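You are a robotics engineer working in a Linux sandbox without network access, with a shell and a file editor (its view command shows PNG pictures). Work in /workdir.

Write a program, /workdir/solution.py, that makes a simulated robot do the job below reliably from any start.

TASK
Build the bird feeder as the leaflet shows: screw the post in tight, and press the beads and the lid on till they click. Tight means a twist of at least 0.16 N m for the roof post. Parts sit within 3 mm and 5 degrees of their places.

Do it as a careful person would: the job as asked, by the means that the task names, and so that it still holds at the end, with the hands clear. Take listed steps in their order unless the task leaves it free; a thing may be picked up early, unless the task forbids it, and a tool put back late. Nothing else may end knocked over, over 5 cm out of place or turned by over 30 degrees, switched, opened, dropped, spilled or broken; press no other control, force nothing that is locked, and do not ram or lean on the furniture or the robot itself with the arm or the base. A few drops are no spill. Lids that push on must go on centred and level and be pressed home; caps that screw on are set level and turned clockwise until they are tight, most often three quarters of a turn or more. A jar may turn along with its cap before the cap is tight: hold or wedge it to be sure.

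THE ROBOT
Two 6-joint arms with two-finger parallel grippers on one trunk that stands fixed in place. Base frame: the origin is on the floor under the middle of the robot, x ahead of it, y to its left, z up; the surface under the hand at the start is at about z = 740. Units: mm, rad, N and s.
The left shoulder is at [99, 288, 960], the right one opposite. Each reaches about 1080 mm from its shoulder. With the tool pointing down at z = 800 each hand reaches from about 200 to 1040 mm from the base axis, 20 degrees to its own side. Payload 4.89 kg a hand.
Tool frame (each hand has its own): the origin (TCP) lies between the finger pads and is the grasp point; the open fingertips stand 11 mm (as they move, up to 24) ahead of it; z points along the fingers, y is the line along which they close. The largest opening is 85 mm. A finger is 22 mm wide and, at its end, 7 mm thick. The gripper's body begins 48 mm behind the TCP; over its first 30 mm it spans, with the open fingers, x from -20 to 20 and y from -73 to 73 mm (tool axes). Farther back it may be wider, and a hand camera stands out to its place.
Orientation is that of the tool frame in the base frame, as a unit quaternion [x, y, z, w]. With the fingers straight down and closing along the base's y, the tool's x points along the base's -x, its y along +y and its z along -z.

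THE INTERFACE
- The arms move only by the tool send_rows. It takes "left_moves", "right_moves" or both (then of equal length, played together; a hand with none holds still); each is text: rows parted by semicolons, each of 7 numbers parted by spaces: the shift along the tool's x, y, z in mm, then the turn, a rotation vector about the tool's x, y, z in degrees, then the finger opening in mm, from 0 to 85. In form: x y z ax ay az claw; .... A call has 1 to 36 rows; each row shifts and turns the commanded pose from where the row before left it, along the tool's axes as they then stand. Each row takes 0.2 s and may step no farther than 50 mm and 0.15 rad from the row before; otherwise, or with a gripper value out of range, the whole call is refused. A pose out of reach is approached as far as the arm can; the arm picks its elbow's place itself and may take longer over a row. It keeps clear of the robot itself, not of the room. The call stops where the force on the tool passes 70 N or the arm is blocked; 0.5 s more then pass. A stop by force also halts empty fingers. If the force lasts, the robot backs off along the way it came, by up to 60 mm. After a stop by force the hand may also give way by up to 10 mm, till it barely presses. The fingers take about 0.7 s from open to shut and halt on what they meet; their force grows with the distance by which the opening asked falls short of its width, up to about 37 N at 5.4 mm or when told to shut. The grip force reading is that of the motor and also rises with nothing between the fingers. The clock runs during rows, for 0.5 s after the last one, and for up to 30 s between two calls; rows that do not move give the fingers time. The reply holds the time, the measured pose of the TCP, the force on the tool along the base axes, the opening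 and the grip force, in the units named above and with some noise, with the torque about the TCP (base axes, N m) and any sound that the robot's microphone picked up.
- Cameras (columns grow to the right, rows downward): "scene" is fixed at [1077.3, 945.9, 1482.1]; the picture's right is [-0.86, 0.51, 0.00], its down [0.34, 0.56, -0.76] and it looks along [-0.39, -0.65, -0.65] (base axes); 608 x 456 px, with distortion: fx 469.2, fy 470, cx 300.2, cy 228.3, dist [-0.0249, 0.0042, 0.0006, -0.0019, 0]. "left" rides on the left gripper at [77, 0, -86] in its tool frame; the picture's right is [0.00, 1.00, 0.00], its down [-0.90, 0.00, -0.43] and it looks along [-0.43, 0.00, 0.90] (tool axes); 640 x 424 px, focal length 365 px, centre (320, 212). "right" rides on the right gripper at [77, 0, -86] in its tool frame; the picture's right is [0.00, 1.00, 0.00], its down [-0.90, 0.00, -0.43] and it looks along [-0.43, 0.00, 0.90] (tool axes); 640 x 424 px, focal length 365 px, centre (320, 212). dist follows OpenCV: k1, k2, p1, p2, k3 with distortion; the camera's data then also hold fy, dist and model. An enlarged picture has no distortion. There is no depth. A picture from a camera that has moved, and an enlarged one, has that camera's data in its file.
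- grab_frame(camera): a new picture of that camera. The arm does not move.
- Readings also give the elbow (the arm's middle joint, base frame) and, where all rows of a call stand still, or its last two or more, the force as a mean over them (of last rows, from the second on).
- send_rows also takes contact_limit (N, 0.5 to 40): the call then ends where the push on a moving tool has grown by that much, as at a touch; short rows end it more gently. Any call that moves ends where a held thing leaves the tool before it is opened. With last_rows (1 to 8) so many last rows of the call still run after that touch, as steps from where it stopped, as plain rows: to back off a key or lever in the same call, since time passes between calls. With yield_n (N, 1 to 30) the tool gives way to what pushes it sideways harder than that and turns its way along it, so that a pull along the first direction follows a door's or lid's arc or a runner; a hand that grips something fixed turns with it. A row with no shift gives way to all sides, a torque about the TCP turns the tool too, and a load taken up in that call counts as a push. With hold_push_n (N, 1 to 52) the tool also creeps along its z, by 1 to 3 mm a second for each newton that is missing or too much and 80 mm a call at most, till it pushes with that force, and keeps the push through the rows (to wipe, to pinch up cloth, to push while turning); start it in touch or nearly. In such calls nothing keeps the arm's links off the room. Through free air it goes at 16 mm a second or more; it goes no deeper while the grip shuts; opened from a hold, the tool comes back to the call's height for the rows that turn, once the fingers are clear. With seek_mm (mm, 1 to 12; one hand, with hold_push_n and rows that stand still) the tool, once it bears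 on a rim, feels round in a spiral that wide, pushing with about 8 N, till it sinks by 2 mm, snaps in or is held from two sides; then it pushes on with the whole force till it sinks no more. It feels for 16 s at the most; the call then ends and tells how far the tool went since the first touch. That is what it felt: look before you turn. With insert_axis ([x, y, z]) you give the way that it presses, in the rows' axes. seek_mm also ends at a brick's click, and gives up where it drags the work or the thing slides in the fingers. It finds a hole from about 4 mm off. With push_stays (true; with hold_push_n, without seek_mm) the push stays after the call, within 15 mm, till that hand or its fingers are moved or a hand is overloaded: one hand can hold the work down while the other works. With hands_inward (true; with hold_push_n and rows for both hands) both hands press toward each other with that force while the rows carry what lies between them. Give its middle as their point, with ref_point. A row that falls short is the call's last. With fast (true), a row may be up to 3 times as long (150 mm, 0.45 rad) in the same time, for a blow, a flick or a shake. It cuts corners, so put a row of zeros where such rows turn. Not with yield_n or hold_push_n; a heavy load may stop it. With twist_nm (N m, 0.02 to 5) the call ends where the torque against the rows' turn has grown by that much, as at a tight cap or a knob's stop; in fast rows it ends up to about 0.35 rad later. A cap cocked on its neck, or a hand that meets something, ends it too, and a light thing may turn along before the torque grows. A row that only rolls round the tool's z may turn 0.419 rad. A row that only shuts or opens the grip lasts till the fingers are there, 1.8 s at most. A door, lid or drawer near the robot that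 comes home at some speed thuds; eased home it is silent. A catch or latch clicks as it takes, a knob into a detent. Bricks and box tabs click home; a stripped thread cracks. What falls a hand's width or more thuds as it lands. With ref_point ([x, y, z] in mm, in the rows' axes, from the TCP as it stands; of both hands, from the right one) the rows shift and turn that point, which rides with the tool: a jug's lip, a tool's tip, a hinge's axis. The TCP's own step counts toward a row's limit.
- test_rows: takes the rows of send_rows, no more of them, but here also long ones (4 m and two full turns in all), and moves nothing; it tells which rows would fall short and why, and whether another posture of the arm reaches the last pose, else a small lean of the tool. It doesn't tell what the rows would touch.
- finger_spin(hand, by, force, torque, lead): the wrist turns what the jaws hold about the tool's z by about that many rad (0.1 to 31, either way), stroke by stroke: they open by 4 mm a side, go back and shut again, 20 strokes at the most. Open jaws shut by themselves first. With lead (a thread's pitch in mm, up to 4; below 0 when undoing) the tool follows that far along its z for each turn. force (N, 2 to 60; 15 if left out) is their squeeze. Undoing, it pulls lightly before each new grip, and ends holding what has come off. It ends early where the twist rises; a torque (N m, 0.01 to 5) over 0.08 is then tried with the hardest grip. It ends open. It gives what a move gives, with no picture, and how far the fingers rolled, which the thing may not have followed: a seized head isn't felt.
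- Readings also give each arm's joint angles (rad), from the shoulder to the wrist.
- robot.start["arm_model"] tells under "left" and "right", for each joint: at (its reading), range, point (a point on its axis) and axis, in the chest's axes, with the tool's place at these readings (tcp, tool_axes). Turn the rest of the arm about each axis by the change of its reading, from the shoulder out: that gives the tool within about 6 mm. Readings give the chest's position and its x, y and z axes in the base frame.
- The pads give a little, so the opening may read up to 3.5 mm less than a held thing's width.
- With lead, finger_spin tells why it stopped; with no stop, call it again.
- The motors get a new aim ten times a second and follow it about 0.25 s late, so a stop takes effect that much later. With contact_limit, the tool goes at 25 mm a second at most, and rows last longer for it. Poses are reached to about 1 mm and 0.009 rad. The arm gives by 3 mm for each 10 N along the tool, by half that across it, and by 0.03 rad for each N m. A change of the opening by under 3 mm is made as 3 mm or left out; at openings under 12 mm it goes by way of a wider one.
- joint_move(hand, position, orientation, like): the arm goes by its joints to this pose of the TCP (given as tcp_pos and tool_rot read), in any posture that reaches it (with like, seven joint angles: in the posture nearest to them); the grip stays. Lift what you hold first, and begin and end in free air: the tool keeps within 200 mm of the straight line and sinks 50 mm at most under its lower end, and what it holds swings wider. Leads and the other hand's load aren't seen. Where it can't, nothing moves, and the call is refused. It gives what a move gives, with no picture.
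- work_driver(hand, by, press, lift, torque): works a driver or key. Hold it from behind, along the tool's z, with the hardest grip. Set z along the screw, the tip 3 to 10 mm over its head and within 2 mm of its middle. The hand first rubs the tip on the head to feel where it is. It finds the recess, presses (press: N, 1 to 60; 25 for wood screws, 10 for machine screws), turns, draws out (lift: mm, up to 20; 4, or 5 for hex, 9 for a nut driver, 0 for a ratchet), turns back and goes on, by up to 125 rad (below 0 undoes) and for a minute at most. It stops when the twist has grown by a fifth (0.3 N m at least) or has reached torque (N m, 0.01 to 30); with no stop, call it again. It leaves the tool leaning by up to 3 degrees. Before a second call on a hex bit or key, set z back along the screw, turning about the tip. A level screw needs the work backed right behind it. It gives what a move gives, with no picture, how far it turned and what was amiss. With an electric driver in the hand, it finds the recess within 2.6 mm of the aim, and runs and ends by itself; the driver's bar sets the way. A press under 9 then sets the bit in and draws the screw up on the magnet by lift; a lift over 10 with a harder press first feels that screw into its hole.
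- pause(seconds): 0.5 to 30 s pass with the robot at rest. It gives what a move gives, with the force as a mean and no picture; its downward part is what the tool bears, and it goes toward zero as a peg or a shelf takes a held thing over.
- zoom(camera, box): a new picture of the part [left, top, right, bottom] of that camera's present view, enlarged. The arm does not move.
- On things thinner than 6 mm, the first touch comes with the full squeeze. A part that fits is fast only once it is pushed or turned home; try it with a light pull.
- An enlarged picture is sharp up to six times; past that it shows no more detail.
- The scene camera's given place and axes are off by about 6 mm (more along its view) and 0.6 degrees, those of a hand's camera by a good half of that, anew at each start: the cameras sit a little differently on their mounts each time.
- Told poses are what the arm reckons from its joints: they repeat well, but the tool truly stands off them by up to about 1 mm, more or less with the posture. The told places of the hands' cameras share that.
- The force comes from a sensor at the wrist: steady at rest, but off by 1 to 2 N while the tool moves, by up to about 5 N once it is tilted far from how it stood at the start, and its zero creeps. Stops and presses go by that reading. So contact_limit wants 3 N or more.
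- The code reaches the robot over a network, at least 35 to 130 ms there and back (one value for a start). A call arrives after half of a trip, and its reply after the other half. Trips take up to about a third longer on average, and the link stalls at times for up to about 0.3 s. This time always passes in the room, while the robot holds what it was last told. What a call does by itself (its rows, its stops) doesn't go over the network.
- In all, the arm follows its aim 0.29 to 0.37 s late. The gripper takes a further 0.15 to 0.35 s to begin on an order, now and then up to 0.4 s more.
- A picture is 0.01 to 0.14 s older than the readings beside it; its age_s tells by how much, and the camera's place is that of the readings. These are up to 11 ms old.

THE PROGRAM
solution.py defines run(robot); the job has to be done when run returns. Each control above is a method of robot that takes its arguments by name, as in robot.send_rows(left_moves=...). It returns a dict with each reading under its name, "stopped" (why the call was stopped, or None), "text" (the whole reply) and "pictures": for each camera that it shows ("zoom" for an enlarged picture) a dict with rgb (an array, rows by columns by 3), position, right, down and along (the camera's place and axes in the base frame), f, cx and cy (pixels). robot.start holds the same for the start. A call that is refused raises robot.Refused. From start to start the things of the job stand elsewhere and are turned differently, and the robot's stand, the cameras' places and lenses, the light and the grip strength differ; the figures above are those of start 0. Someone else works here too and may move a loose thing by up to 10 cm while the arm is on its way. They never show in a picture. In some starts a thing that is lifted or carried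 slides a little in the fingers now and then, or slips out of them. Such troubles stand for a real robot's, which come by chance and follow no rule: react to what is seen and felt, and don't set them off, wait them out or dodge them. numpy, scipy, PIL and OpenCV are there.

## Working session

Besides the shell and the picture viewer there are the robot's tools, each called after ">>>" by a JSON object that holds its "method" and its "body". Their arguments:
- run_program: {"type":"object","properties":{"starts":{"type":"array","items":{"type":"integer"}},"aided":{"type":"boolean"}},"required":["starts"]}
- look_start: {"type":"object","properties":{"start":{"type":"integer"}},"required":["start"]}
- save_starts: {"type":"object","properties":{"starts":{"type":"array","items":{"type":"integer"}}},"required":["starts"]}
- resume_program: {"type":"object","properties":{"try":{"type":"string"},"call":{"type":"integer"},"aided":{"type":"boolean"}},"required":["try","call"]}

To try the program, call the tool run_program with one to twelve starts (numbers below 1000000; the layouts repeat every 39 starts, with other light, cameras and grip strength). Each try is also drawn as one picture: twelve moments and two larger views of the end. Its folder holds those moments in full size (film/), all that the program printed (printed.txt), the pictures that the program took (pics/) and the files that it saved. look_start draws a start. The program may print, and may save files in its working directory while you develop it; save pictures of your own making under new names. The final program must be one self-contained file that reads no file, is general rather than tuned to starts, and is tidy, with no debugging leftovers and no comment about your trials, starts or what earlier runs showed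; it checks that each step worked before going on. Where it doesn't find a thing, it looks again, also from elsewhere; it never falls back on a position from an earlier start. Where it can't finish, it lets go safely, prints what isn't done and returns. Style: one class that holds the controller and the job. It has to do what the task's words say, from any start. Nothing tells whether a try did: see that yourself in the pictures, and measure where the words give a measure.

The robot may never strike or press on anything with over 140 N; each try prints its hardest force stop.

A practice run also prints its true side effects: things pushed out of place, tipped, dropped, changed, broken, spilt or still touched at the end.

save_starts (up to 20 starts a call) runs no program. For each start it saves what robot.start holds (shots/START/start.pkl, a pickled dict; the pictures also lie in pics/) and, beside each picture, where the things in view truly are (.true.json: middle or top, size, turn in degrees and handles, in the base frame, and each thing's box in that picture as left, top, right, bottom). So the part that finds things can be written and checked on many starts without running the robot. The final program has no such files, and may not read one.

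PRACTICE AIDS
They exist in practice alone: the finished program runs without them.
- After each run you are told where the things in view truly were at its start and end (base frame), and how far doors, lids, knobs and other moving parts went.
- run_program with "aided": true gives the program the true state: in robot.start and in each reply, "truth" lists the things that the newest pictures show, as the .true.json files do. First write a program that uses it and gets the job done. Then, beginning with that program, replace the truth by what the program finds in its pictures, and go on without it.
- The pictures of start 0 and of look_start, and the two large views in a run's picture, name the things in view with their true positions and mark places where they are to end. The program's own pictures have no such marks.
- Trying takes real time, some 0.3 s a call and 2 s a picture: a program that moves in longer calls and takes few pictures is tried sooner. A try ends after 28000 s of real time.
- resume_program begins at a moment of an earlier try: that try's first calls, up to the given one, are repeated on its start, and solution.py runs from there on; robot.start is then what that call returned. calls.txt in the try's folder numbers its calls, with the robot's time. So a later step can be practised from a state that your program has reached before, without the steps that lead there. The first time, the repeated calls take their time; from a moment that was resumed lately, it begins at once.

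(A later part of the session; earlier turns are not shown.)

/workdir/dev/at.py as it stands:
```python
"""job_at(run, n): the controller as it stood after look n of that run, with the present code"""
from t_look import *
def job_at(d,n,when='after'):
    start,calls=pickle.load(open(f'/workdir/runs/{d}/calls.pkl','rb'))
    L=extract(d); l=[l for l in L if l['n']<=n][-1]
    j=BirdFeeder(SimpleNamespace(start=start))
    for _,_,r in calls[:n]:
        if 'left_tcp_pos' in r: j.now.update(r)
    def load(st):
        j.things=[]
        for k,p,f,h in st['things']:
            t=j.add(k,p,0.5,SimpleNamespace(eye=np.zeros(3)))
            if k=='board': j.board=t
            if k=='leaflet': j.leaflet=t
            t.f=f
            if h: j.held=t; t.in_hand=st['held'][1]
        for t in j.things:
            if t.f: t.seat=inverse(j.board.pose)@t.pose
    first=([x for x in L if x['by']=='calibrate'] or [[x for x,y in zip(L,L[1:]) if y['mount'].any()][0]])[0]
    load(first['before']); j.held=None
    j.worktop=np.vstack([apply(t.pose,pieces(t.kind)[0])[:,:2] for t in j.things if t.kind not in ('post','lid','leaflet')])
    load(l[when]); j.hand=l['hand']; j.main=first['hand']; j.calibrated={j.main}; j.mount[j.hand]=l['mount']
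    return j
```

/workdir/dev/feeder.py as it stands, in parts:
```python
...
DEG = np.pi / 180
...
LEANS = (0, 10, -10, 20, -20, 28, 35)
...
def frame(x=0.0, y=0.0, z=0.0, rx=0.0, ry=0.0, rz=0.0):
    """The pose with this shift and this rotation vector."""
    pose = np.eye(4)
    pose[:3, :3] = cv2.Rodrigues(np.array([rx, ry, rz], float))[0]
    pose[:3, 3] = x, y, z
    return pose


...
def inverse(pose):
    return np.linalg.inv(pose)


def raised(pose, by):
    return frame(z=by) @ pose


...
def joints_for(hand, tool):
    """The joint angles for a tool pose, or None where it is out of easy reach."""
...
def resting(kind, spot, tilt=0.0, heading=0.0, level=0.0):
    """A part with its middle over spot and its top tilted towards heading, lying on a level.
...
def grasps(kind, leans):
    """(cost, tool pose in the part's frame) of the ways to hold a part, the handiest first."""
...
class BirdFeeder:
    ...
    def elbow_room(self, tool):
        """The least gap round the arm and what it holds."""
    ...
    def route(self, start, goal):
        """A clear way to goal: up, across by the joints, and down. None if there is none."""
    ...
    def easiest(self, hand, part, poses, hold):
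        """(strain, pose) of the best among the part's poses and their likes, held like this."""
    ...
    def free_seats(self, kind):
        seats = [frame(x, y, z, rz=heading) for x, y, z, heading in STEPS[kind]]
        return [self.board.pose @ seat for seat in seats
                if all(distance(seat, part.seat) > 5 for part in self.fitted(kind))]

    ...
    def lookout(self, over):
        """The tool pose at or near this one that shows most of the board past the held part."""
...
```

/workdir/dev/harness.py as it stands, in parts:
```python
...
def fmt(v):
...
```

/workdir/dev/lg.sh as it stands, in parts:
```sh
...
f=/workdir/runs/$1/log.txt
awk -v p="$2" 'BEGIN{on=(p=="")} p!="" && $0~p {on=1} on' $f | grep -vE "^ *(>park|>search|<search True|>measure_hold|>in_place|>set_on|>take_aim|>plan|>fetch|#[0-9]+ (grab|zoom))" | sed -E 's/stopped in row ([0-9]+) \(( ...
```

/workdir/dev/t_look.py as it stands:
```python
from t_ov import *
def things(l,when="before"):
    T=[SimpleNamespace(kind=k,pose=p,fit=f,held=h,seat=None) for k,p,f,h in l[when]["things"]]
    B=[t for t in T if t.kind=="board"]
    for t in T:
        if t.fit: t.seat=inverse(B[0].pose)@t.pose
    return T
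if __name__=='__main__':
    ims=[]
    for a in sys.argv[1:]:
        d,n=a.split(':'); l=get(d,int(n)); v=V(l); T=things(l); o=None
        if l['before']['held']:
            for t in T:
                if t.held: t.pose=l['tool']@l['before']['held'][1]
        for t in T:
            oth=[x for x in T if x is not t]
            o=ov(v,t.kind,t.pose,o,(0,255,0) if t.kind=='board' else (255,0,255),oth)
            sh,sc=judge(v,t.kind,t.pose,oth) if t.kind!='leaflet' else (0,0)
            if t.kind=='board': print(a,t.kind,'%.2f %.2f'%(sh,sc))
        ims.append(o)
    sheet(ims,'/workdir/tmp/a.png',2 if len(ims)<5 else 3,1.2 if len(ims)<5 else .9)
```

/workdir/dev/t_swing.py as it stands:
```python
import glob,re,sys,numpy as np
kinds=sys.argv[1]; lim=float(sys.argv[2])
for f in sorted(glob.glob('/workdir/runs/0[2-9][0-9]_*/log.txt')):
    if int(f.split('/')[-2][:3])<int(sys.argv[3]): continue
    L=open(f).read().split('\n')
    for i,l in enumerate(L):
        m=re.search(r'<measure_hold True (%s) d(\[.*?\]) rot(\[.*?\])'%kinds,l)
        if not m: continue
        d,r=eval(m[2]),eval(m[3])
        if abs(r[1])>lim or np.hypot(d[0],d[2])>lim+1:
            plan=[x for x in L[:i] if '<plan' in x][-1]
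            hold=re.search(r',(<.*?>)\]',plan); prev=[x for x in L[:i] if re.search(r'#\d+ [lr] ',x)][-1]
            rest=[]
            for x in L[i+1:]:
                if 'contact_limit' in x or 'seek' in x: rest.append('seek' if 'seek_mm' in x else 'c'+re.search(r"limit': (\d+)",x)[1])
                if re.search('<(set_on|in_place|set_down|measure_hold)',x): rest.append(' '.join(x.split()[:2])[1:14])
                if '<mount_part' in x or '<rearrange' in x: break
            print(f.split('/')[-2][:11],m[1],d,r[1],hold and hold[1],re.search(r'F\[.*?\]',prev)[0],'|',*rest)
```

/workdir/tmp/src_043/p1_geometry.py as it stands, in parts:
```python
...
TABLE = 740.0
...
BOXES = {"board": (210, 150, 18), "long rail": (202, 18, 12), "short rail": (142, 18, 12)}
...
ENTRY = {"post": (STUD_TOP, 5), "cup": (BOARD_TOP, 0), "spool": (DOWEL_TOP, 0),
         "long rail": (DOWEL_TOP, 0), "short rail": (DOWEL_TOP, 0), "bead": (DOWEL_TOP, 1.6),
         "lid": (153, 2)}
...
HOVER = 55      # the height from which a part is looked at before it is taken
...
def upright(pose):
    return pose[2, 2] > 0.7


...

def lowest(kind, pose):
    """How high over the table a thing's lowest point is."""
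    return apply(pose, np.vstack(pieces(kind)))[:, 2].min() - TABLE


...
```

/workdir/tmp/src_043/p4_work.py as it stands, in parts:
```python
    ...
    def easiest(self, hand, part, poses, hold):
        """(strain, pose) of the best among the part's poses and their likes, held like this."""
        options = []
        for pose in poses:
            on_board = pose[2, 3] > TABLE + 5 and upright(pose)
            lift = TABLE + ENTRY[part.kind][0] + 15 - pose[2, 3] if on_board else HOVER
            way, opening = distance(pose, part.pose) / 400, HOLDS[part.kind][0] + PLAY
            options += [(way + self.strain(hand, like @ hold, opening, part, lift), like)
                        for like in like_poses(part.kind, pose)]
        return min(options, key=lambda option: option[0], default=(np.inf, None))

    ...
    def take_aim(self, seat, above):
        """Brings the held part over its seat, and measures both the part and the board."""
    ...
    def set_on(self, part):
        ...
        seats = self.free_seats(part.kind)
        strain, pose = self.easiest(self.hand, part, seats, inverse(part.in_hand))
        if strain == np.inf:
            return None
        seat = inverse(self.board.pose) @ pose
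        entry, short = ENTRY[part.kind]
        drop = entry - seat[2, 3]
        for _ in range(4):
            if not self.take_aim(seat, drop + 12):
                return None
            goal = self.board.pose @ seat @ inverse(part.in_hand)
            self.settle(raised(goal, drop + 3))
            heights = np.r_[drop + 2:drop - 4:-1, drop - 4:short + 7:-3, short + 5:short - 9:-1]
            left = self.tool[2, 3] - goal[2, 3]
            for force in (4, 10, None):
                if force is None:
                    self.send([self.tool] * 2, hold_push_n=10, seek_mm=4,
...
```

View /workdir/tmp/m044b.png

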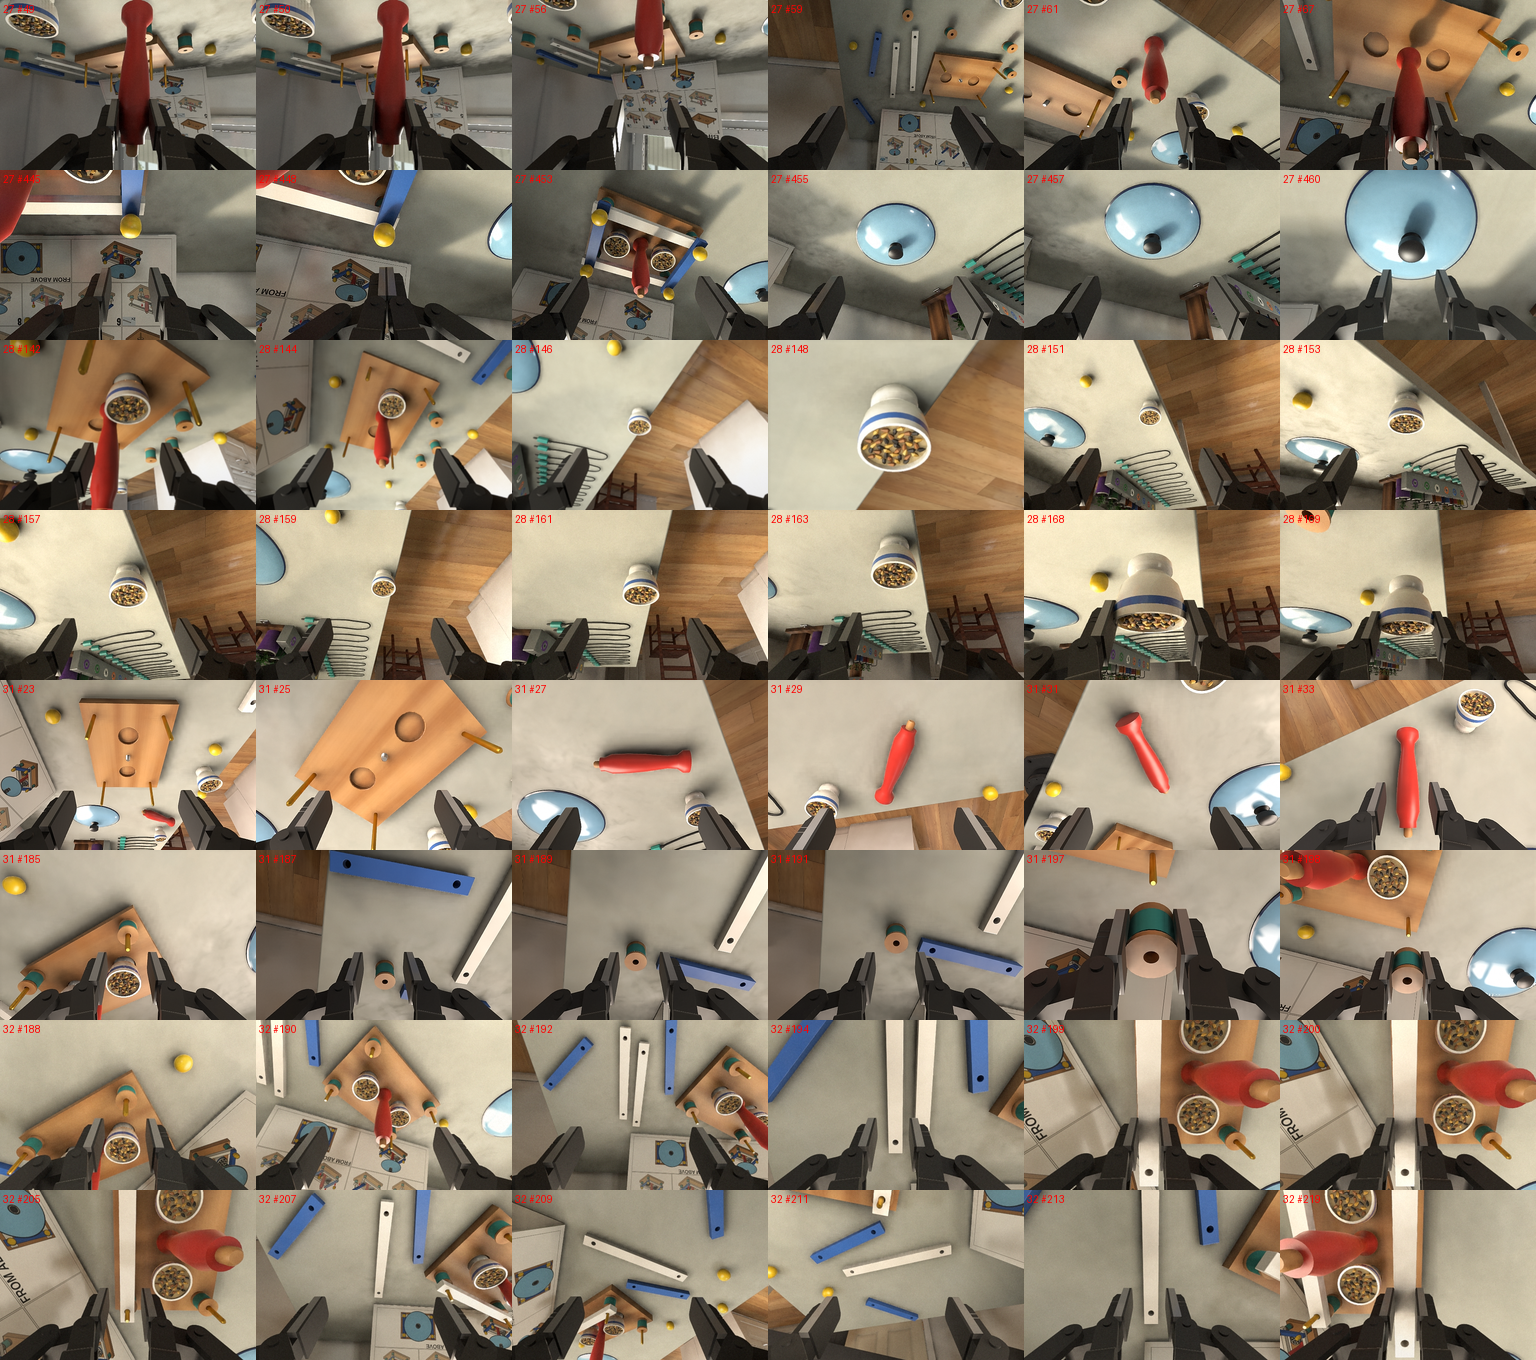

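```bash
cd /workdir && cp -r src tmp/src_044 && python3 - <<'E'
def sub(p,a,b):
    s=open(p).read(); assert s.count(a)==1,(a,s.count(a)); open(p,'w').write(s.replace(a,b))
G,W='src/p1_geometry.py','src/p4_work.py'
sub(G,'''def lowest(kind, pose):''','''def headroom(kind):
    """How high over its peg or pocket a part is brought. A rail may hang down at one end."""
    return 30 if kind in BOXES else 12


def lowest(kind, pose):''')
sub(W,'''        options = []
        for pose in poses:
            on_board = pose[2, 3] > TABLE + 5 and upright(pose)
            lift = TABLE + ENTRY[part.kind][0] + 15 - pose[2, 3] if on_board else HOVER
''','''        options, approach = [], TABLE + ENTRY[part.kind][0] + headroom(part.kind) + 3
        for pose in poses:
            on_board = pose[2, 3] > TABLE + 5 and upright(pose)
            lift = approach - pose[2, 3] if on_board else HOVER
''')
sub(W,'self.take_aim(seat, drop + 12)','self.take_aim(seat, drop + headroom(part.kind))')
E
diff -r tmp/src_044 src; python3 build.py; ls dev/hook.py 2>&1
```

```text
diff -r tmp/src_044/p1_geometry.py src/p1_geometry.py
283a284,288
> def headroom(kind):
>     """How high over its peg or pocket a part is brought. A rail may hang down at one end."""
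>     return 30 if kind in BOXES else 12
> 
> 
diff -r tmp/src_044/p4_work.py src/p4_work.py
19c19
<         options = []
---
>         options, approach = [], TABLE + ENTRY[part.kind][0] + headroom(part.kind) + 3
22c22
<             lift = TABLE + ENTRY[part.kind][0] + 15 - pose[2, 3] if on_board else HOVER
---
>             lift = approach - pose[2, 3] if on_board else HOVER
399c399
<             if not self.take_aim(seat, drop + 12):
---
>             if not self.take_aim(seat, drop + headroom(part.kind)):
ls: cannot access 'dev/hook.py': No such file or directory
```

>>> {"method": "run_program", "body": {"starts": [36,88,14,27], "aided": false}}

```text
start 36: the program ran to its end; ended at 1015 s after 399 calls; force stops 0; side effects: none; picture: runs/045_start36/film.png
truly, at the start (base frame, mm): feeder board middle [749.0, 150.0, 780.0], turned 65.0 degrees; seed cup middle [768.0, 399.0, 763.0], turned 129.0 degrees; seed cup middle [864.0, 499.0, 763.0], turned -160.0 degrees; thread spool middle [657.0, 283.0, 754.0], turned 112.0 degrees; thread spool middle [444.0, 154.0, 754.0], turned -11.0 degrees; thread spool middle [374.0, 118.0, 754.0], turned -138.0 degrees; thread spool middle [314.0, 27.0, 754.0], turned -135.0 degrees; long rail middle [612.0, 9.0, 746.0], turned -52.0 degrees; long rail middle [520.0, 19.0, 746.0], turned -42.0 degrees; short rail middle [488.0, -75.0, 746.0], turned 141.0 degrees; short rail middle [549.0, -238.0, 746.0], turned -52.0 degrees; roof post middle [507.0, 190.0, 807.0], turned -58.0 degrees; wooden bead middle [613.0, 249.0, 751.0], turned -166.0 degrees; wooden bead middle [571.0, 183.0, 751.0], turned -4.0 degrees; wooden bead middle [368.0, -31.0, 751.0], turned -59.0 degrees; wooden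 bead middle [397.0, -70.0, 751.0], turned -49.0 degrees
truly, at the end (base frame, mm): feeder board middle [748.0, 150.0, 780.0], turned 64.0 degrees; seed cup middle [768.0, 192.0, 774.0], turned 28.0 degrees; seed cup middle [728.0, 108.0, 774.0], turned -141.0 degrees; thread spool middle [735.0, 251.0, 772.0], turned 56.0 degrees; thread spool middle [660.0, 97.0, 772.0], turned 8.0 degrees; thread spool middle [759.0, 49.0, 772.0], turned -154.0 degrees; long rail middle [698.0, 174.0, 792.0], turned 64.0 degrees; long rail middle [797.0, 126.0, 792.0], turned 64.0 degrees; short rail middle [709.0, 74.0, 804.0], turned 154.0 degrees; short rail middle [786.0, 226.0, 804.0], turned -26.0 degrees; roof post middle [748.0, 150.0, 826.0], turned -48.0 degrees; wooden bead middle [736.0, 250.0, 821.0], turned 169.0 degrees; wooden bead middle [661.0, 98.0, 821.0], turned -13.0 degrees; wooden bead middle [834.0, 202.0, 821.0], turned -40.0 degrees; wooden bead middle [759.0, 49.0, 821.0], turned -31.0 degrees; pot lid middle [748.0, 150.0, 907.0], turned 122.0 degrees
The bird feeder is built.

start 88: the program ran to its end; ended at 1044 s after 389 calls; force stops 0; side effects: none; picture: runs/045_start88/film.png
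truly, at the start (base frame, mm): feeder board middle [653.0, 178.0, 780.0], turned 49.0 degrees; seed cup middle [713.0, 389.0, 763.0], turned 51.0 degrees; seed cup middle [903.0, 476.0, 763.0], turned 163.0 degrees; thread spool middle [409.0, -46.0, 754.0], turned -2.0 degrees; thread spool middle [464.0, 34.0, 754.0], turned 81.0 degrees; thread spool middle [502.0, 195.0, 754.0], turned -102.0 degrees; thread spool middle [317.0, 36.0, 754.0], turned -174.0 degrees; long rail middle [794.0, 112.0, 746.0], turned -154.0 degrees; long rail middle [649.0, -58.0, 746.0], turned -29.0 degrees; short rail middle [559.0, -146.0, 746.0], turned 138.0 degrees; short rail middle [513.0, 3.0, 746.0], turned 41.0 degrees; roof post middle [806.0, 487.0, 754.0], turned -48.0 degrees; wooden bead middle [499.0, 95.0, 751.0], turned -49.0 degrees; wooden bead middle [609.0, 358.0, 751.0], turned 126.0 degrees; wooden bead middle [833.0, 254.0, 751.0], turned 173.0 degrees; wooden bead middle [566.0, 268.0, 751.0], turned 16.0 degrees
truly, at the end (base frame, mm): feeder board middle [654.0, 177.0, 780.0], turned 49.0 degrees; seed cup middle [624.0, 142.0, 774.0], turned 167.0 degrees; thread spool middle [752.0, 205.0, 772.0], turned 17.0 degrees; thread spool middle [640.0, 77.0, 772.0], turned 56.0 degrees; thread spool middle [557.0, 149.0, 772.0], turned -98.0 degrees; thread spool middle [668.0, 277.0, 772.0], turned 161.0 degrees; long rail middle [696.0, 142.0, 792.0], turned -131.0 degrees; long rail middle [613.0, 214.0, 792.0], turned 49.0 degrees; short rail middle [710.0, 241.0, 804.0], turned 139.0 degrees; short rail middle [599.0, 113.0, 804.0], turned -41.0 degrees; roof post middle [654.0, 177.0, 826.0], turned 155.0 degrees; wooden bead middle [557.0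, 149.0, 821.0], turned -90.0 degrees; wooden bead middle [751.0, 206.0, 821.0], turned 85.0 degrees; wooden bead middle [640.0, 77.0, 821.0], turned 133.0 degrees; wooden bead middle [668.0, 278.0, 821.0], turned -10.0 degrees; pot lid middle [655.0, 177.0, 908.0], turned 35.0 degrees
The bird feeder is built.

start 14: the program ran to its end; ended at 1181 s after 419 calls; force stops 0; side effects: none; picture: runs/045_start14/film.png
truly, at the start (base frame, mm): feeder board middle [894.0, -122.0, 780.0], turned -82.0 degrees; seed cup middle [648.0, -12.0, 763.0], turned -177.0 degrees; seed cup middle [695.0, 81.0, 763.0], turned -58.0 degrees; thread spool middle [741.0, -206.0, 754.0], turned -47.0 degrees; thread spool middle [887.0, -462.0, 754.0], turned 120.0 degrees; thread spool middle [740.0, -137.0, 754.0], turned 98.0 degrees; thread spool middle [823.0, -447.0, 754.0], turned 89.0 degrees; long rail middle [661.0, -314.0, 746.0], turned 91.0 degrees; long rail middle [908.0, -338.0, 746.0], turned -7.0 degrees; short rail middle [942.0, -398.0, 746.0], turned -4.0 degrees; short rail middle [988.0, -475.0, 746.0], turned -27.0 degrees; roof post middle [742.0, 190.0, 754.0], turned 63.0 degrees; wooden bead middle [783.0, 294.0, 751.0], turned 73.0 degrees; wooden bead middle [734.0, -338.0, 751.0], turned 24.0 degrees; wooden bead middle [769.0, -422.0, 751.0], turned 31.0 degrees; wooden bead middle [688.0, -160.0, 751.0], turned 154.0 degrees
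truly, at the end (base frame, mm): feeder board middle [858.0, -141.0, 780.0], turned -91.0 degrees; seed cup middle [857.0, -189.0, 774.0], turned -149.0 degrees; seed cup middle [859.0, -96.0, 774.0], turned -142.0 degrees; thread spool middle [802.0, -225.0, 772.0], turned -37.0 degrees; thread spool middle [915.0, -58.0, 772.0], turned 165.0 degrees; thread spool middle [805.0, -55.0, 772.0], turned 52.0 degrees; thread spool middle [912.0, -227.0, 772.0], turned 98.0 degrees; long rail middle [913.0, -143.0, 792.0], turned 89.0 degrees; long rail middle [804.0, -141.0, 792.0], turned 89.0 degrees; short rail middle [857.0, -226.0, 804.0], turned -1.0 degrees; short rail middle [859.0, -56.0, 804.0], turned -1.0 degrees; roof post middle [858.0, -141.0, 826.0], turned 155.0 degrees; wooden bead middle [805.0, -56.0, 821.0], turned 26.0 degrees; wooden bead middle [949.0, -179.0, 751.0], turned -73.0 degrees; wooden bead middle [912.0, -227.0, 821.0], turned 45.0 degrees; wooden bead middle [802.0, -226.0, 821.0], turned 139.0 degrees
Stopped: a bead could not be fitted. Not fitted: bead, lid.

start 27: the program ran to its end; ended at 1270 s after 547 calls; force stops 0; side effects: none; picture: runs/045_start27/film.png
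truly, at the start (base frame, mm): feeder board middle [896.0, -130.0, 780.0], turned -92.0 degrees; seed cup middle [761.0, 120.0, 763.0], turned -91.0 degrees; seed cup middle [660.0, -106.0, 763.0], turned -139.0 degrees; thread spool middle [858.0, 20.0, 754.0], turned 136.0 degrees; thread spool middle [777.0, -27.0, 754.0], turned -180.0 degrees; thread spool middle [724.0, -326.0, 754.0], turned -155.0 degrees; thread spool middle [756.0, -206.0, 754.0], turned -169.0 degrees; long rail middle [861.0, -287.0, 746.0], turned 7.0 degrees; long rail middle [899.0, -343.0, 746.0], turned 2.0 degrees; short rail middle [847.0, -407.0, 746.0], turned 172.0 degrees; short rail middle [1089.0, -443.0, 746.0], turned -152.0 degrees; roof post middle [661.0, 58.0, 752.0], turned 81.0 degrees; wooden bead middle [780.0, 276.0, 751.0], turned 109.0 degrees; wooden bead middle [1020.0, -226.0, 751.0], turned -179.0 degrees; wooden bead middle [926.0, 59.0, 751.0], turned 68.0 degrees; wooden bead middle [820.0, -468.0, 751.0], turned 170.0 degrees
truly, at the end (base frame, mm): feeder board middle [896.0, -129.0, 780.0], turned -93.0 degrees; seed cup middle [758.0, -103.0, 763.0], turned -108.0 degrees; seed cup middle [894.0, -175.0, 774.0], turned -96.0 degrees; thread spool middle [858.0, 20.0, 754.0], turned 136.0 degrees; thread spool middle [777.0, -27.0, 754.0], turned -180.0 degrees; thread spool middle [724.0, -326.0, 754.0], turned -155.0 degrees; thread spool middle [756.0, -206.0, 754.0], turned -169.0 degrees; long rail middle [861.0, -287.0, 746.0], turned 7.0 degrees; long rail middle [899.0, -343.0, 746.0], turned 2.0 degrees; short rail middle [847.0, -407.0, 746.0], turned 172.0 degrees; short rail middle [1089.0, -443.0, 746.0], turned -152.0 degrees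; roof post middle [896.0, -129.0, 826.0], turned 77.0 degrees; wooden bead middle [1020.0, -226.0, 751.0], turned -179.0 degrees; wooden bead middle [926.0, 59.0, 751.0], turned 68.0 degrees; wooden bead middle [820.0, -468.0, 751.0], turned 170.0 degrees; pot lid middle [924.0, 218.0, 764.0], turned -164.0 degrees
Stopped: a cup could not be fitted. Not fitted: cup, spool, long rail, short rail, bead, lid.
```

```bash
cd /workdir && python3 dev/summ.py 045 | cut -c1-700; python3 dev/t_swing.py "long rail|short rail" 2.4 45; echo; grep -n ">do_step" runs/045_start27/log.txt; awk '/>do_step cup/{f=1} f' runs/045_start27/log.txt | grep -vE "^ *(>park|>search|<search True|>measure_hold|>in_place|>take_aim|>plan|>fetch|>put_away|#[0-9]+ (grab|zoom))" | sed -E 's/stopped in row ([0-9]+) \((left|right) hand\): /STOP\1 /; s/the force on the tool changed by as much as was asked.*/touch/; s/ \([0-9.]+s\)$//' | cut -c1-170 | sed -n '22,115p'
```

```text
045_start14 END cpu 239 | rearr post#20; fetch=None post#20; fetch=None post#20; rearr post#34; screw#127 T0.25 True; fetch=None long rail#233; fetch=None long rail#243; DROP bead#322; take_aim=False bead#322; set_on=None bead#322; rearr bead#328; fetch=None bead#328; fetch=None bead#328; fetch=None bead#328; fetch=None bead#328; fetch=None bead#328; fetch=None bead#328; rearr bead#379; fetch=None bead#379; fetch=None bead#379; fetch=None bead#379; fetch=None bead#379; fetch=None bead#379; fetch=None bead#379; rearr bead#383; fetch=None bead#383; fetch=None bead#383; fetch=None bead#383; fetch=None bead#383; fetch=None bead#383; fetch=None bead#383; rearr bead#387; fetch=None bead#387; fetch
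045_start27 END cpu 253 | rearr post#26; fetch=None post#28; screw#209 T0.31 True; take_aim=False cup#241; set_on=None cup#241; take_aim=False cup#267; set_on=None cup#267; take_aim=False cup#290; set_on=None cup#290; take_aim=False cup#314; set_on=None cup#314; take_aim=False cup#340; set_on=None cup#340; take_aim=False cup#365; set_on=None cup#365; take_aim=False cup#389; set_on=None cup#389; take_aim=False cup#412; set_on=None cup#412; take_aim=False cup#438; set_on=None cup#438; take_aim=False cup#463; set_on=None cup#463; take_aim=False cup#489; set_on=None cup#489; take_aim=False cup#514; set_on=None cup#514; take_aim=False cup#539; set_on=None cup#539 | Stopped: a cup could not be fit
045_start36 END cpu 109 | screw#109 T0.29 True; fetch=False spool#195 | The bird feeder is built.
045_start88 END cpu 133 | rearr post#23; screw#102 T0.26 True; DROP short rail#230; fetch=False short rail#232 | The bird feeder is built.
045_start36 short rail [-0.5, 0.06, 3.27] 3.0 <-21.7 0.0 28.2 y0.0 t170.0> F[0.4, 1.8, -1.1] | c4 set_on <-85.0 in_place True
045_start36 short rail [0.5, 0.02, 3.09] 3.6 <-21.7 0.0 28.2 y0.0 t170.0> F[0.8, 2.1, -0.8] | c4 set_on <85.0 in_place True

90:>do_step post
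335:>do_step cup
  <in_place True board<895.8 -128.1 740.0 y87.0 t0.0>
 <mount_part True #229
 >mount_part cup<760.8 119.5 740.0 y0.0 t0.0>
   <plan [<760.8 119.5 740.0 y30.0 t0.0>,<-5.7 0.0 51.8 y0.0 t152.0>] #229
   #230 r t526 n19  p[755.4, 116.9, 846.3] F[1.2, -0.3, 1.4] T0.05 o58.5 
   #232 r t531 n11 {'contact_limit': 6} p[756.6, 118.0, 792.8] F[0.8, 0.5, 1.7] T0.0 o58.5 
   #233 r t533 n1  p[756.6, 118.0, 792.9] F[1.1, 0.1, 1.7] T0.04 o47.1 
   #234 r t534 n3  p[756.3, 118.2, 832.7] F[1.3, 0.5, 0.2] T-0.02 o47.1 
  <fetch True #234
  >set_on cup<760.9 121.1 740.0 y30.0 t0.0>
    >overlook [895.84, -128.14, 740.0]
     #236 r t544 n36  p[812.9, -156.3, 970.9] F[0.2, 0.2, 0.5] T0.01 o47.1 
     #237 r t546 n7  p[813.0, -156.2, 970.7] F[0.4, 0.5, 0.6] T0.01 o47.1 
   <take_aim False board<895.8 -128.4 740.0 y86.9 t0.0>
  <set_on None #241
 <mount_part False #241
  >set_down [8]
   #242 r t560 n23  p[753.1, -103.4, 833.5] F[0.9, 0.5, 0.0] T-0.03 o47.1 
   <measure_hold True cup d[0.56, 1.02, 0.37] rot[0.2, 0.1, -0.1]
   #245 r t563 n5  p[752.1, -105.4, 799.6] F[1.1, 0.0, 0.5] T0.05 o47.1 
   #246 r t565 n4  p[753.4, -104.6, 799.2] F[0.9, 1.1, 0.6] T-0.05 o47.1 
   #247 r t566 n4  p[752.7, -105.5, 799.9] F[0.9, 0.2, 0.5] T0.0 o47.1 
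   #248 r t568 n4  p[752.9, -104.6, 799.2] F[0.8, 0.7, 0.6] T-0.03 o47.1 
   #249 r t570 n22 {'contact_limit': 3} p[753.1, -104.5, 793.0] F[1.5, 0.8, 1.1] T-0.02 o47.1 STOP11 touch
   #250 r t572 n1  p[753.1, -104.5, 793.0] F[0.7, 0.7, 1.0] T-0.02 o57.9 
   #251 r t573 n5  p[752.6, -104.9, 867.6] F[1.0, 0.7, 0.8] T-0.04 o57.9 
  <set_down True #252
 <put_away None #252
 >examine cup [757.56, -101.85, 763.0] cup<757.6 -101.9 740.0 y15.0 t0.0>
  #253 r t578 n8  p[740.2, -110.1, 862.1] F[0.7, 0.1, 1.2] T0.03 o84.9 
  #255 r t583 n21  p[770.7, -115.0, 862.0] F[1.5, -0.1, 1.1] T0.03 o84.9 
  #257 r t591 n36  p[756.3, -83.0, 861.3] F[0.2, -0.1, 0.2] T0.05 o84.9 
 <examine True #258 cup [758, -102, 763] t0
 >mount_part cup<757.5 -102.1 740.0 y15.0 t0.0>
   <plan [<757.5 -102.1 740.0 y15.0 t0.0>,<-5.7 0.0 51.8 y0.0 t152.0>] #258
   #259 r t604 n20  p[752.2, -103.5, 847.6] F[0.7, 1.0, 1.2] T-0.05 o57.9 
   #261 r t609 n12 {'contact_limit': 6} p[751.7, -103.6, 791.3] F[1.1, 0.5, 0.8] T-0.01 o57.9 
   #262 r t611 n1  p[751.7, -103.6, 791.5] F[1.1, 0.8, 1.1] T-0.04 o46.8 
   #263 r t612 n3  p[751.6, -103.6, 832.2] F[0.9, 0.5, -0.2] T-0.02 o46.8 
  <fetch True #263
  >set_on cup<757.6 -102.1 740.0 y15.0 t0.0>
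   <take_aim False board<895.2 -127.8 740.0 y86.8 t0.0>
  <set_on None #267
 <mount_part False #267
  >set_down [8]
   #268 r t622 n13  p[751.2, -104.2, 830.2] F[0.7, 1.0, 0.1] T-0.06 o46.8 
   <measure_hold True cup d[0.37, 0.68, 0.26] rot[0.1, 0.0, -0.0]
   #271 r t624 n5  p[751.6, -105.0, 798.5] F[0.5, 0.8, 0.3] T-0.04 o46.8 
   #272 r t627 n21 {'contact_limit': 3} p[751.6, -105.2, 791.5] F[1.1, 0.5, 1.9] T-0.02 o46.8 STOP10 touch
   #273 r t628 n1  p[751.6, -105.2, 791.5] F[0.9, 1.0, 0.9] T-0.06 o57.9 
   #274 r t630 n4  p[751.6, -105.0, 866.5] F[0.8, 1.0, 0.8] T-0.07 o57.9 
  <set_down True #275
 <put_away None #275
 >examine cup [757.43, -102.49, 763.0] cup<757.4 -102.5 740.0 y15.0 t0.0>
  #276 r t634 n8  p[739.8, -110.2, 861.8] F[0.7, 0.6, 1.4] T0.0 o84.9 
  #278 r t639 n21  p[771.3, -115.9, 861.4] F[1.0, 0.3, 0.4] T0.03 o84.9 
  #280 r t647 n36  p[755.7, -84.0, 862.1] F[-0.5, 0.6, 0.4] T0.06 o84.9 
 <examine True #281 cup [757, -103, 763] t0
 >mount_part cup<757.5 -102.5 740.0 y15.0 t0.0>
   <plan [<757.5 -102.5 740.0 y15.0 t0.0>,<-5.7 0.0 51.8 y0.0 t152.0>] #281
   #282 r t660 n20  p[752.5, -103.7, 846.9] F[0.9, 0.8, 1.6] T-0.02 o57.9 
   #284 r t664 n12 {'contact_limit': 6} p[750.9, -104.4, 791.8] F[0.8, 0.8, 1.3] T-0.04 o57.9 
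   #285 r t667 n1  p[750.9, -104.4, 791.9] F[0.6, 0.8, 1.3] T-0.05 o46.8 
   #286 r t668 n3  p[751.2, -104.1, 832.4] F[0.9, 0.8, 0.3] T-0.06 o46.8 
  <fetch True #286
  >set_on cup<757.2 -102.4 740.0 y15.0 t0.0>
   <take_aim False board<895.2 -127.9 740.0 y86.8 t0.0>
  <set_on None #290
 <mount_part False #290
  >set_down [8]
   #291 r t677 n13  p[751.1, -104.1, 832.3] F[1.0, 0.7, -0.2] T-0.06 o46.8 
   <measure_hold True cup d[0.35, 1.14, 0.29] rot[0.1, -0.0, -0.0]
   #294 r t680 n5  p[751.1, -106.4, 797.8] F[0.6, 0.0, 0.4] T0.02 o46.8 
   #295 r t681 n4  p[751.5, -105.5, 798.1] F[0.9, 1.1, 0.0] T-0.05 o46.8 
   #296 r t684 n21 {'contact_limit': 3} p[751.7, -105.3, 791.9] F[1.2, 0.4, 0.9] T0.01 o46.8 STOP10 touch
   #297 r t685 n1  p[751.7, -105.3, 791.9] F[0.8, 0.3, 0.8] T0.01 o57.9 
   #298 r t686 n5  p[751.7, -105.4, 867.3] F[1.2, 0.6, 0.4] T-0.03 o57.9 
  <set_down True #299
 <put_away None #299
 >examine cup [757.63, -102.68, 763.0] cup<757.6 -102.7 740.0 y15.0 t0.0>
  #300 r t691 n8  p[739.9, -110.2, 861.2] F[1.3, 0.4, 1.1] T0.02 o84.9 
  #302 r t696 n21  p[771.4, -116.2, 862.2] F[1.1, -0.1, 1.2] T0.0 o84.9 
  #304 r t704 n36  p[756.4, -84.8, 862.2] F[-0.2, 0.3, 0.1] T0.05 o84.9 
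 <examine True #305 cup [758, -103, 763] t0
 >mount_part cup<758.0 -102.8 740.0 y0.0 t0.0>
   <plan [<758.0 -102.8 740.0 y15.0 t0.0>,<-5.7 0.0 51.8 y0.0 t152.0>] #305
   #306 r t717 n20  p[752.3, -104.0, 847.2] F[0.9, 0.6, 0.7] T-0.02 o57.9 
   #308 r t721 n12 {'contact_limit': 6} p[752.8, -104.0, 791.7] F[1.1, 0.5, 0.4] T0.0 o57.9 
   #309 r t723 n1  p[752.8, -104.0, 791.9] F[0.8, 0.4, 0.6] T0.0 o46.8 
   #310 r t724 n3  p[752.5, -104.1, 832.3] F[1.2, 0.7, -0.4] T-0.04 o46.8 
  <fetch True #310
  >set_on cup<757.8 -102.6 740.0 y15.0 t0.0>
   <take_aim False board<895.0 -128.0 740.0 y86.7 t0.0>
  <set_on None #314
```

```bash
cd /workdir/dev && cat > t_27.py <<'E'
from at import *
from harness import fmt
j=job_at('045_start27',269,'before')
start,calls=pickle.load(open('/workdir/runs/045_start27/calls.pkl','rb'))
j.now.update(calls[262][2]); part=j.held; part.in_hand=inverse(j.tool)@raised(resting('cup',[757.6,-102.1]),40)@frame(rz=15*DEG)
print(j.hand,fmt(j.tool),fmt(part.in_hand),[fmt(t) for t in j.things if t.kind in('board','leaflet','post','cup')])
strain,pose=j.easiest(j.hand,part,j.free_seats('cup'),inverse(part.in_hand)); print(strain,fmt(pose))
over=raised(pose@inverse(part.in_hand),7+12)
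print('over',fmt(over),joints_for(j.hand,over),j.elbow_room(over))
t=j.lookout(over); print('lookout',t is not None and fmt(t))
if t is not None:
    print('room',j.elbow_room(t),'route',j.route(j.tool,t) is not None, 'direct',j.route(j.tool,over) is not None)
    for up in (0,10,20,30,50,70,90,120,150): print(up,joints_for(j.hand,raised(over,up)) is not None,round(j.elbow_room(raised(over,up)),1))
for cost,hold in grasps('cup',LEANS):
    s,p=j.easiest(j.hand,part,j.free_seats('cup'),hold)
    if s<np.inf: print(round(cost,2),round(s,2),fmt(hold),fmt(p@hold),[up for up in range(20,200,10) if joints_for(j.hand,raised(p@hold,up)) is not None][-1:])
E
python3 t_27.py; cd ..; awk '/#31[0-9] /{f=1} f' runs/045_start14/log.txt | grep -vE "^ *(>park|>search|<search True|>measure_hold|>in_place|>take_aim|>plan|<plan None|>fetch|<fetch None|>put_away|<put_away|#[0-9]+ (grab|zoom))" | sed -E 's/stopped in row ([0-9]+) \((left|right) hand\): /STOP\1 /; s/the force on the tool changed by as much as was asked.*/touch/; s/ \([0-9.]+s\)$//' | cut -c1-190 | sed -n '8,42p'
```

```text
right <751.6 -103.6 832.2 y14.9 t152.1> <19.0 -0.3 49.0 y-0.2 t152.1> ['post<895.2 -127.8 758.0 y11.8 t0.0>', 'cup<892.6 -174.2 751.0 y56.8 t0.0>', 'cup<757.4 -101.9 780.9 y14.9 t0.2>', 'board<895.2 -127.8 740.0 y86.8 t0.0>', 'leaflet<1072.7 -163.4 740.0 y-1.0 t0.0>']
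1.637353381684433 <897.9 -81.4 751.0 y-63.2 t0.0>
over <895.2 -75.8 822.2 y-63.4 t152.1> [0.36736978 1.25620444 0.47091612 1.78243653 2.05542198 1.46048905] 8.980830645488574
lookout <895.2 -75.8 822.2 y-63.4 t152.1>
room 8.980830645488574 route False direct False
0 True 9.0
10 True 9.0
20 True 9.0
30 True 9.0
50 True 9.0
70 True 11.0
90 True 15.0
120 False -inf
150 False -inf
0.0 3.25 <-0.0 0.0 49.1 y0.0 t180.0> <897.9 -81.4 800.1 y86.8 t180.0> [60]
0.24 2.64 <-1.7 0.0 50.7 y0.0 t170.0> <897.1 -79.9 801.7 y-63.2 t170.0> [80]
0.24 3.84 <1.7 0.0 50.7 y0.0 t170.0> <896.7 -80.1 801.7 y-228.2 t170.0> [130]
0.59 1.73 <-3.8 0.0 51.6 y0.0 t160.0> <896.1 -78.0 802.6 y-63.2 t160.0> [100]
0.59 2.32 <3.8 0.0 51.6 y0.0 t160.0> <896.1 -78.0 802.6 y-243.2 t160.0> [100]
0.97 1.33 <-5.7 0.0 51.8 y0.0 t152.0> <895.3 -76.3 802.8 y-63.2 t152.0> [100]
1.36 1.81 <-7.4 0.0 51.6 y0.0 t145.0> <894.5 -74.8 802.6 y-63.2 t145.0> [110]
1.67 3.6 <5.0 0.0 49.1 y0.0 t180.0> <900.6 -77.2 800.1 y56.8 t180.0> [40]
1.67 2.87 <-5.0 0.0 49.1 y0.0 t180.0> <897.6 -86.4 800.1 y86.8 t180.0> [70]
1.9 4.13 <3.3 0.0 50.7 y0.0 t170.0> <899.3 -84.3 801.7 y-63.2 t170.0> [80]
1.9 1.35 <-6.7 0.0 50.7 y0.0 t170.0> <893.4 -76.4 801.7 y-48.2 t170.0> [140]
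1.9 3.0 <6.7 0.0 50.7 y0.0 t170.0> <893.4 -76.4 801.7 y-228.2 t170.0> [140]
1.9 4.89 <-3.3 0.0 50.7 y0.0 t170.0> <899.3 -84.3 801.7 y-243.2 t170.0> [80]
2.26 2.74 <1.2 0.0 51.6 y0.0 t160.0> <898.4 -82.4 802.6 y-63.2 t160.0> [100]
2.26 0.65 <-8.8 0.0 51.6 y0.0 t160.0> <892.0 -74.8 802.6 y-48.2 t160.0> [190]
2.26 1.02 <8.8 0.0 51.6 y0.0 t160.0> <892.0 -74.8 802.6 y-228.2 t160.0> [190]
2.26 4.54 <-1.2 0.0 51.6 y0.0 t160.0> <898.4 -82.4 802.6 y-243.2 t160.0> [100]
2.63 2.69 <-0.7 0.0 51.8 y0.0 t152.0> <897.5 -80.7 802.8 y-63.2 t152.0> [110]
2.63 0.53 <-10.7 0.0 51.8 y0.0 t152.0> <890.7 -73.4 802.8 y-48.2 t152.0> [190]
3.02 2.3 <-2.4 0.0 51.6 y0.0 t145.0> <896.8 -79.2 802.6 y-63.2 t145.0> [110]
3.02 0.88 <-12.4 0.0 51.6 y0.0 t145.0> <889.6 -72.1 802.6 y-48.2 t145.0> [190]
  <press_home True #316
 <mount_part True #316
 >mount_part bead<735.5 -339.3 740.0 y0.0 t0.0>
   <plan [<735.5 -339.3 740.0 y0.0 t0.0>,<-3.1 0.0 28.5 y0.0 t170.0>] #316
   #317 r t825 n10  p[733.1, -339.8, 823.4] F[0.3, -0.8, 1.1] T0.0 o32.0 
   #319 r t829 n11 {'contact_limit': 6} p[732.2, -338.8, 769.0] F[0.5, -0.2, 1.0] T-0.01 o32.0 
   #320 r t831 n1  p[732.2, -338.8, 769.0] F[0.1, -0.3, 1.0] T0.0 o21.6 
   #321 r t832 n3  p[732.2, -338.8, 809.0] F[0.0, -0.5, 0.5] T-0.01 o21.6 
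  <fetch True #321
  >set_on bead<735.2 -339.3 740.0 y0.0 t0.0>
    #322 r t840 n36  p[973.9, -228.9, 808.1] F[0.1, -0.5, 0.4] T0.0 o0.0 STOP36 the held thing left the tool; the commanded pose is now the measured one
    >lose_held
     >forget bead<976.8 -228.8 779.1 y-0.2 t0.2>
    <lose_held None #322
    >lose_held
    <lose_held None #322
   <take_aim False board<859.3 -143.0 740.0 y89.1 t0.0>
  <set_on None #322
 <mount_part False #322
  >lose_held
  <lose_held None #322
  >lose_held
  <lose_held None #322
  >overlook [976.8, -228.84, 740.0] 0 480
   #323 r t844 n15  p[827.3, -259.5, 1081.8] F[0.4, -0.2, 0.4] T-0.01 o85.1 
  >find_fallen bead
   >examine bead [953.99, -179.28, 755.0]
    #325 r t849 n17  p[937.6, -225.7, 896.8] F[-0.3, 0.1, 0.6] T-0.01 o85.1 
    #327 r t854 n21  p[916.4, -148.4, 896.4] F[0.5, -0.4, 0.9] T-0.01 o85.1 
    >add bead <960.2 -176.8 751.5 y-162.6 t92.0> 0.00 view
   <examine True #328 bead [950, -180, 751] t92
  <find_fallen True #328
 >mount_part bead<960.2 -176.8 751.5 y-162.6 t92.0>
 <mount_part None #328
 >make_way bead<960.2 -176.8 751.5 y-162.6 t92.0>
```

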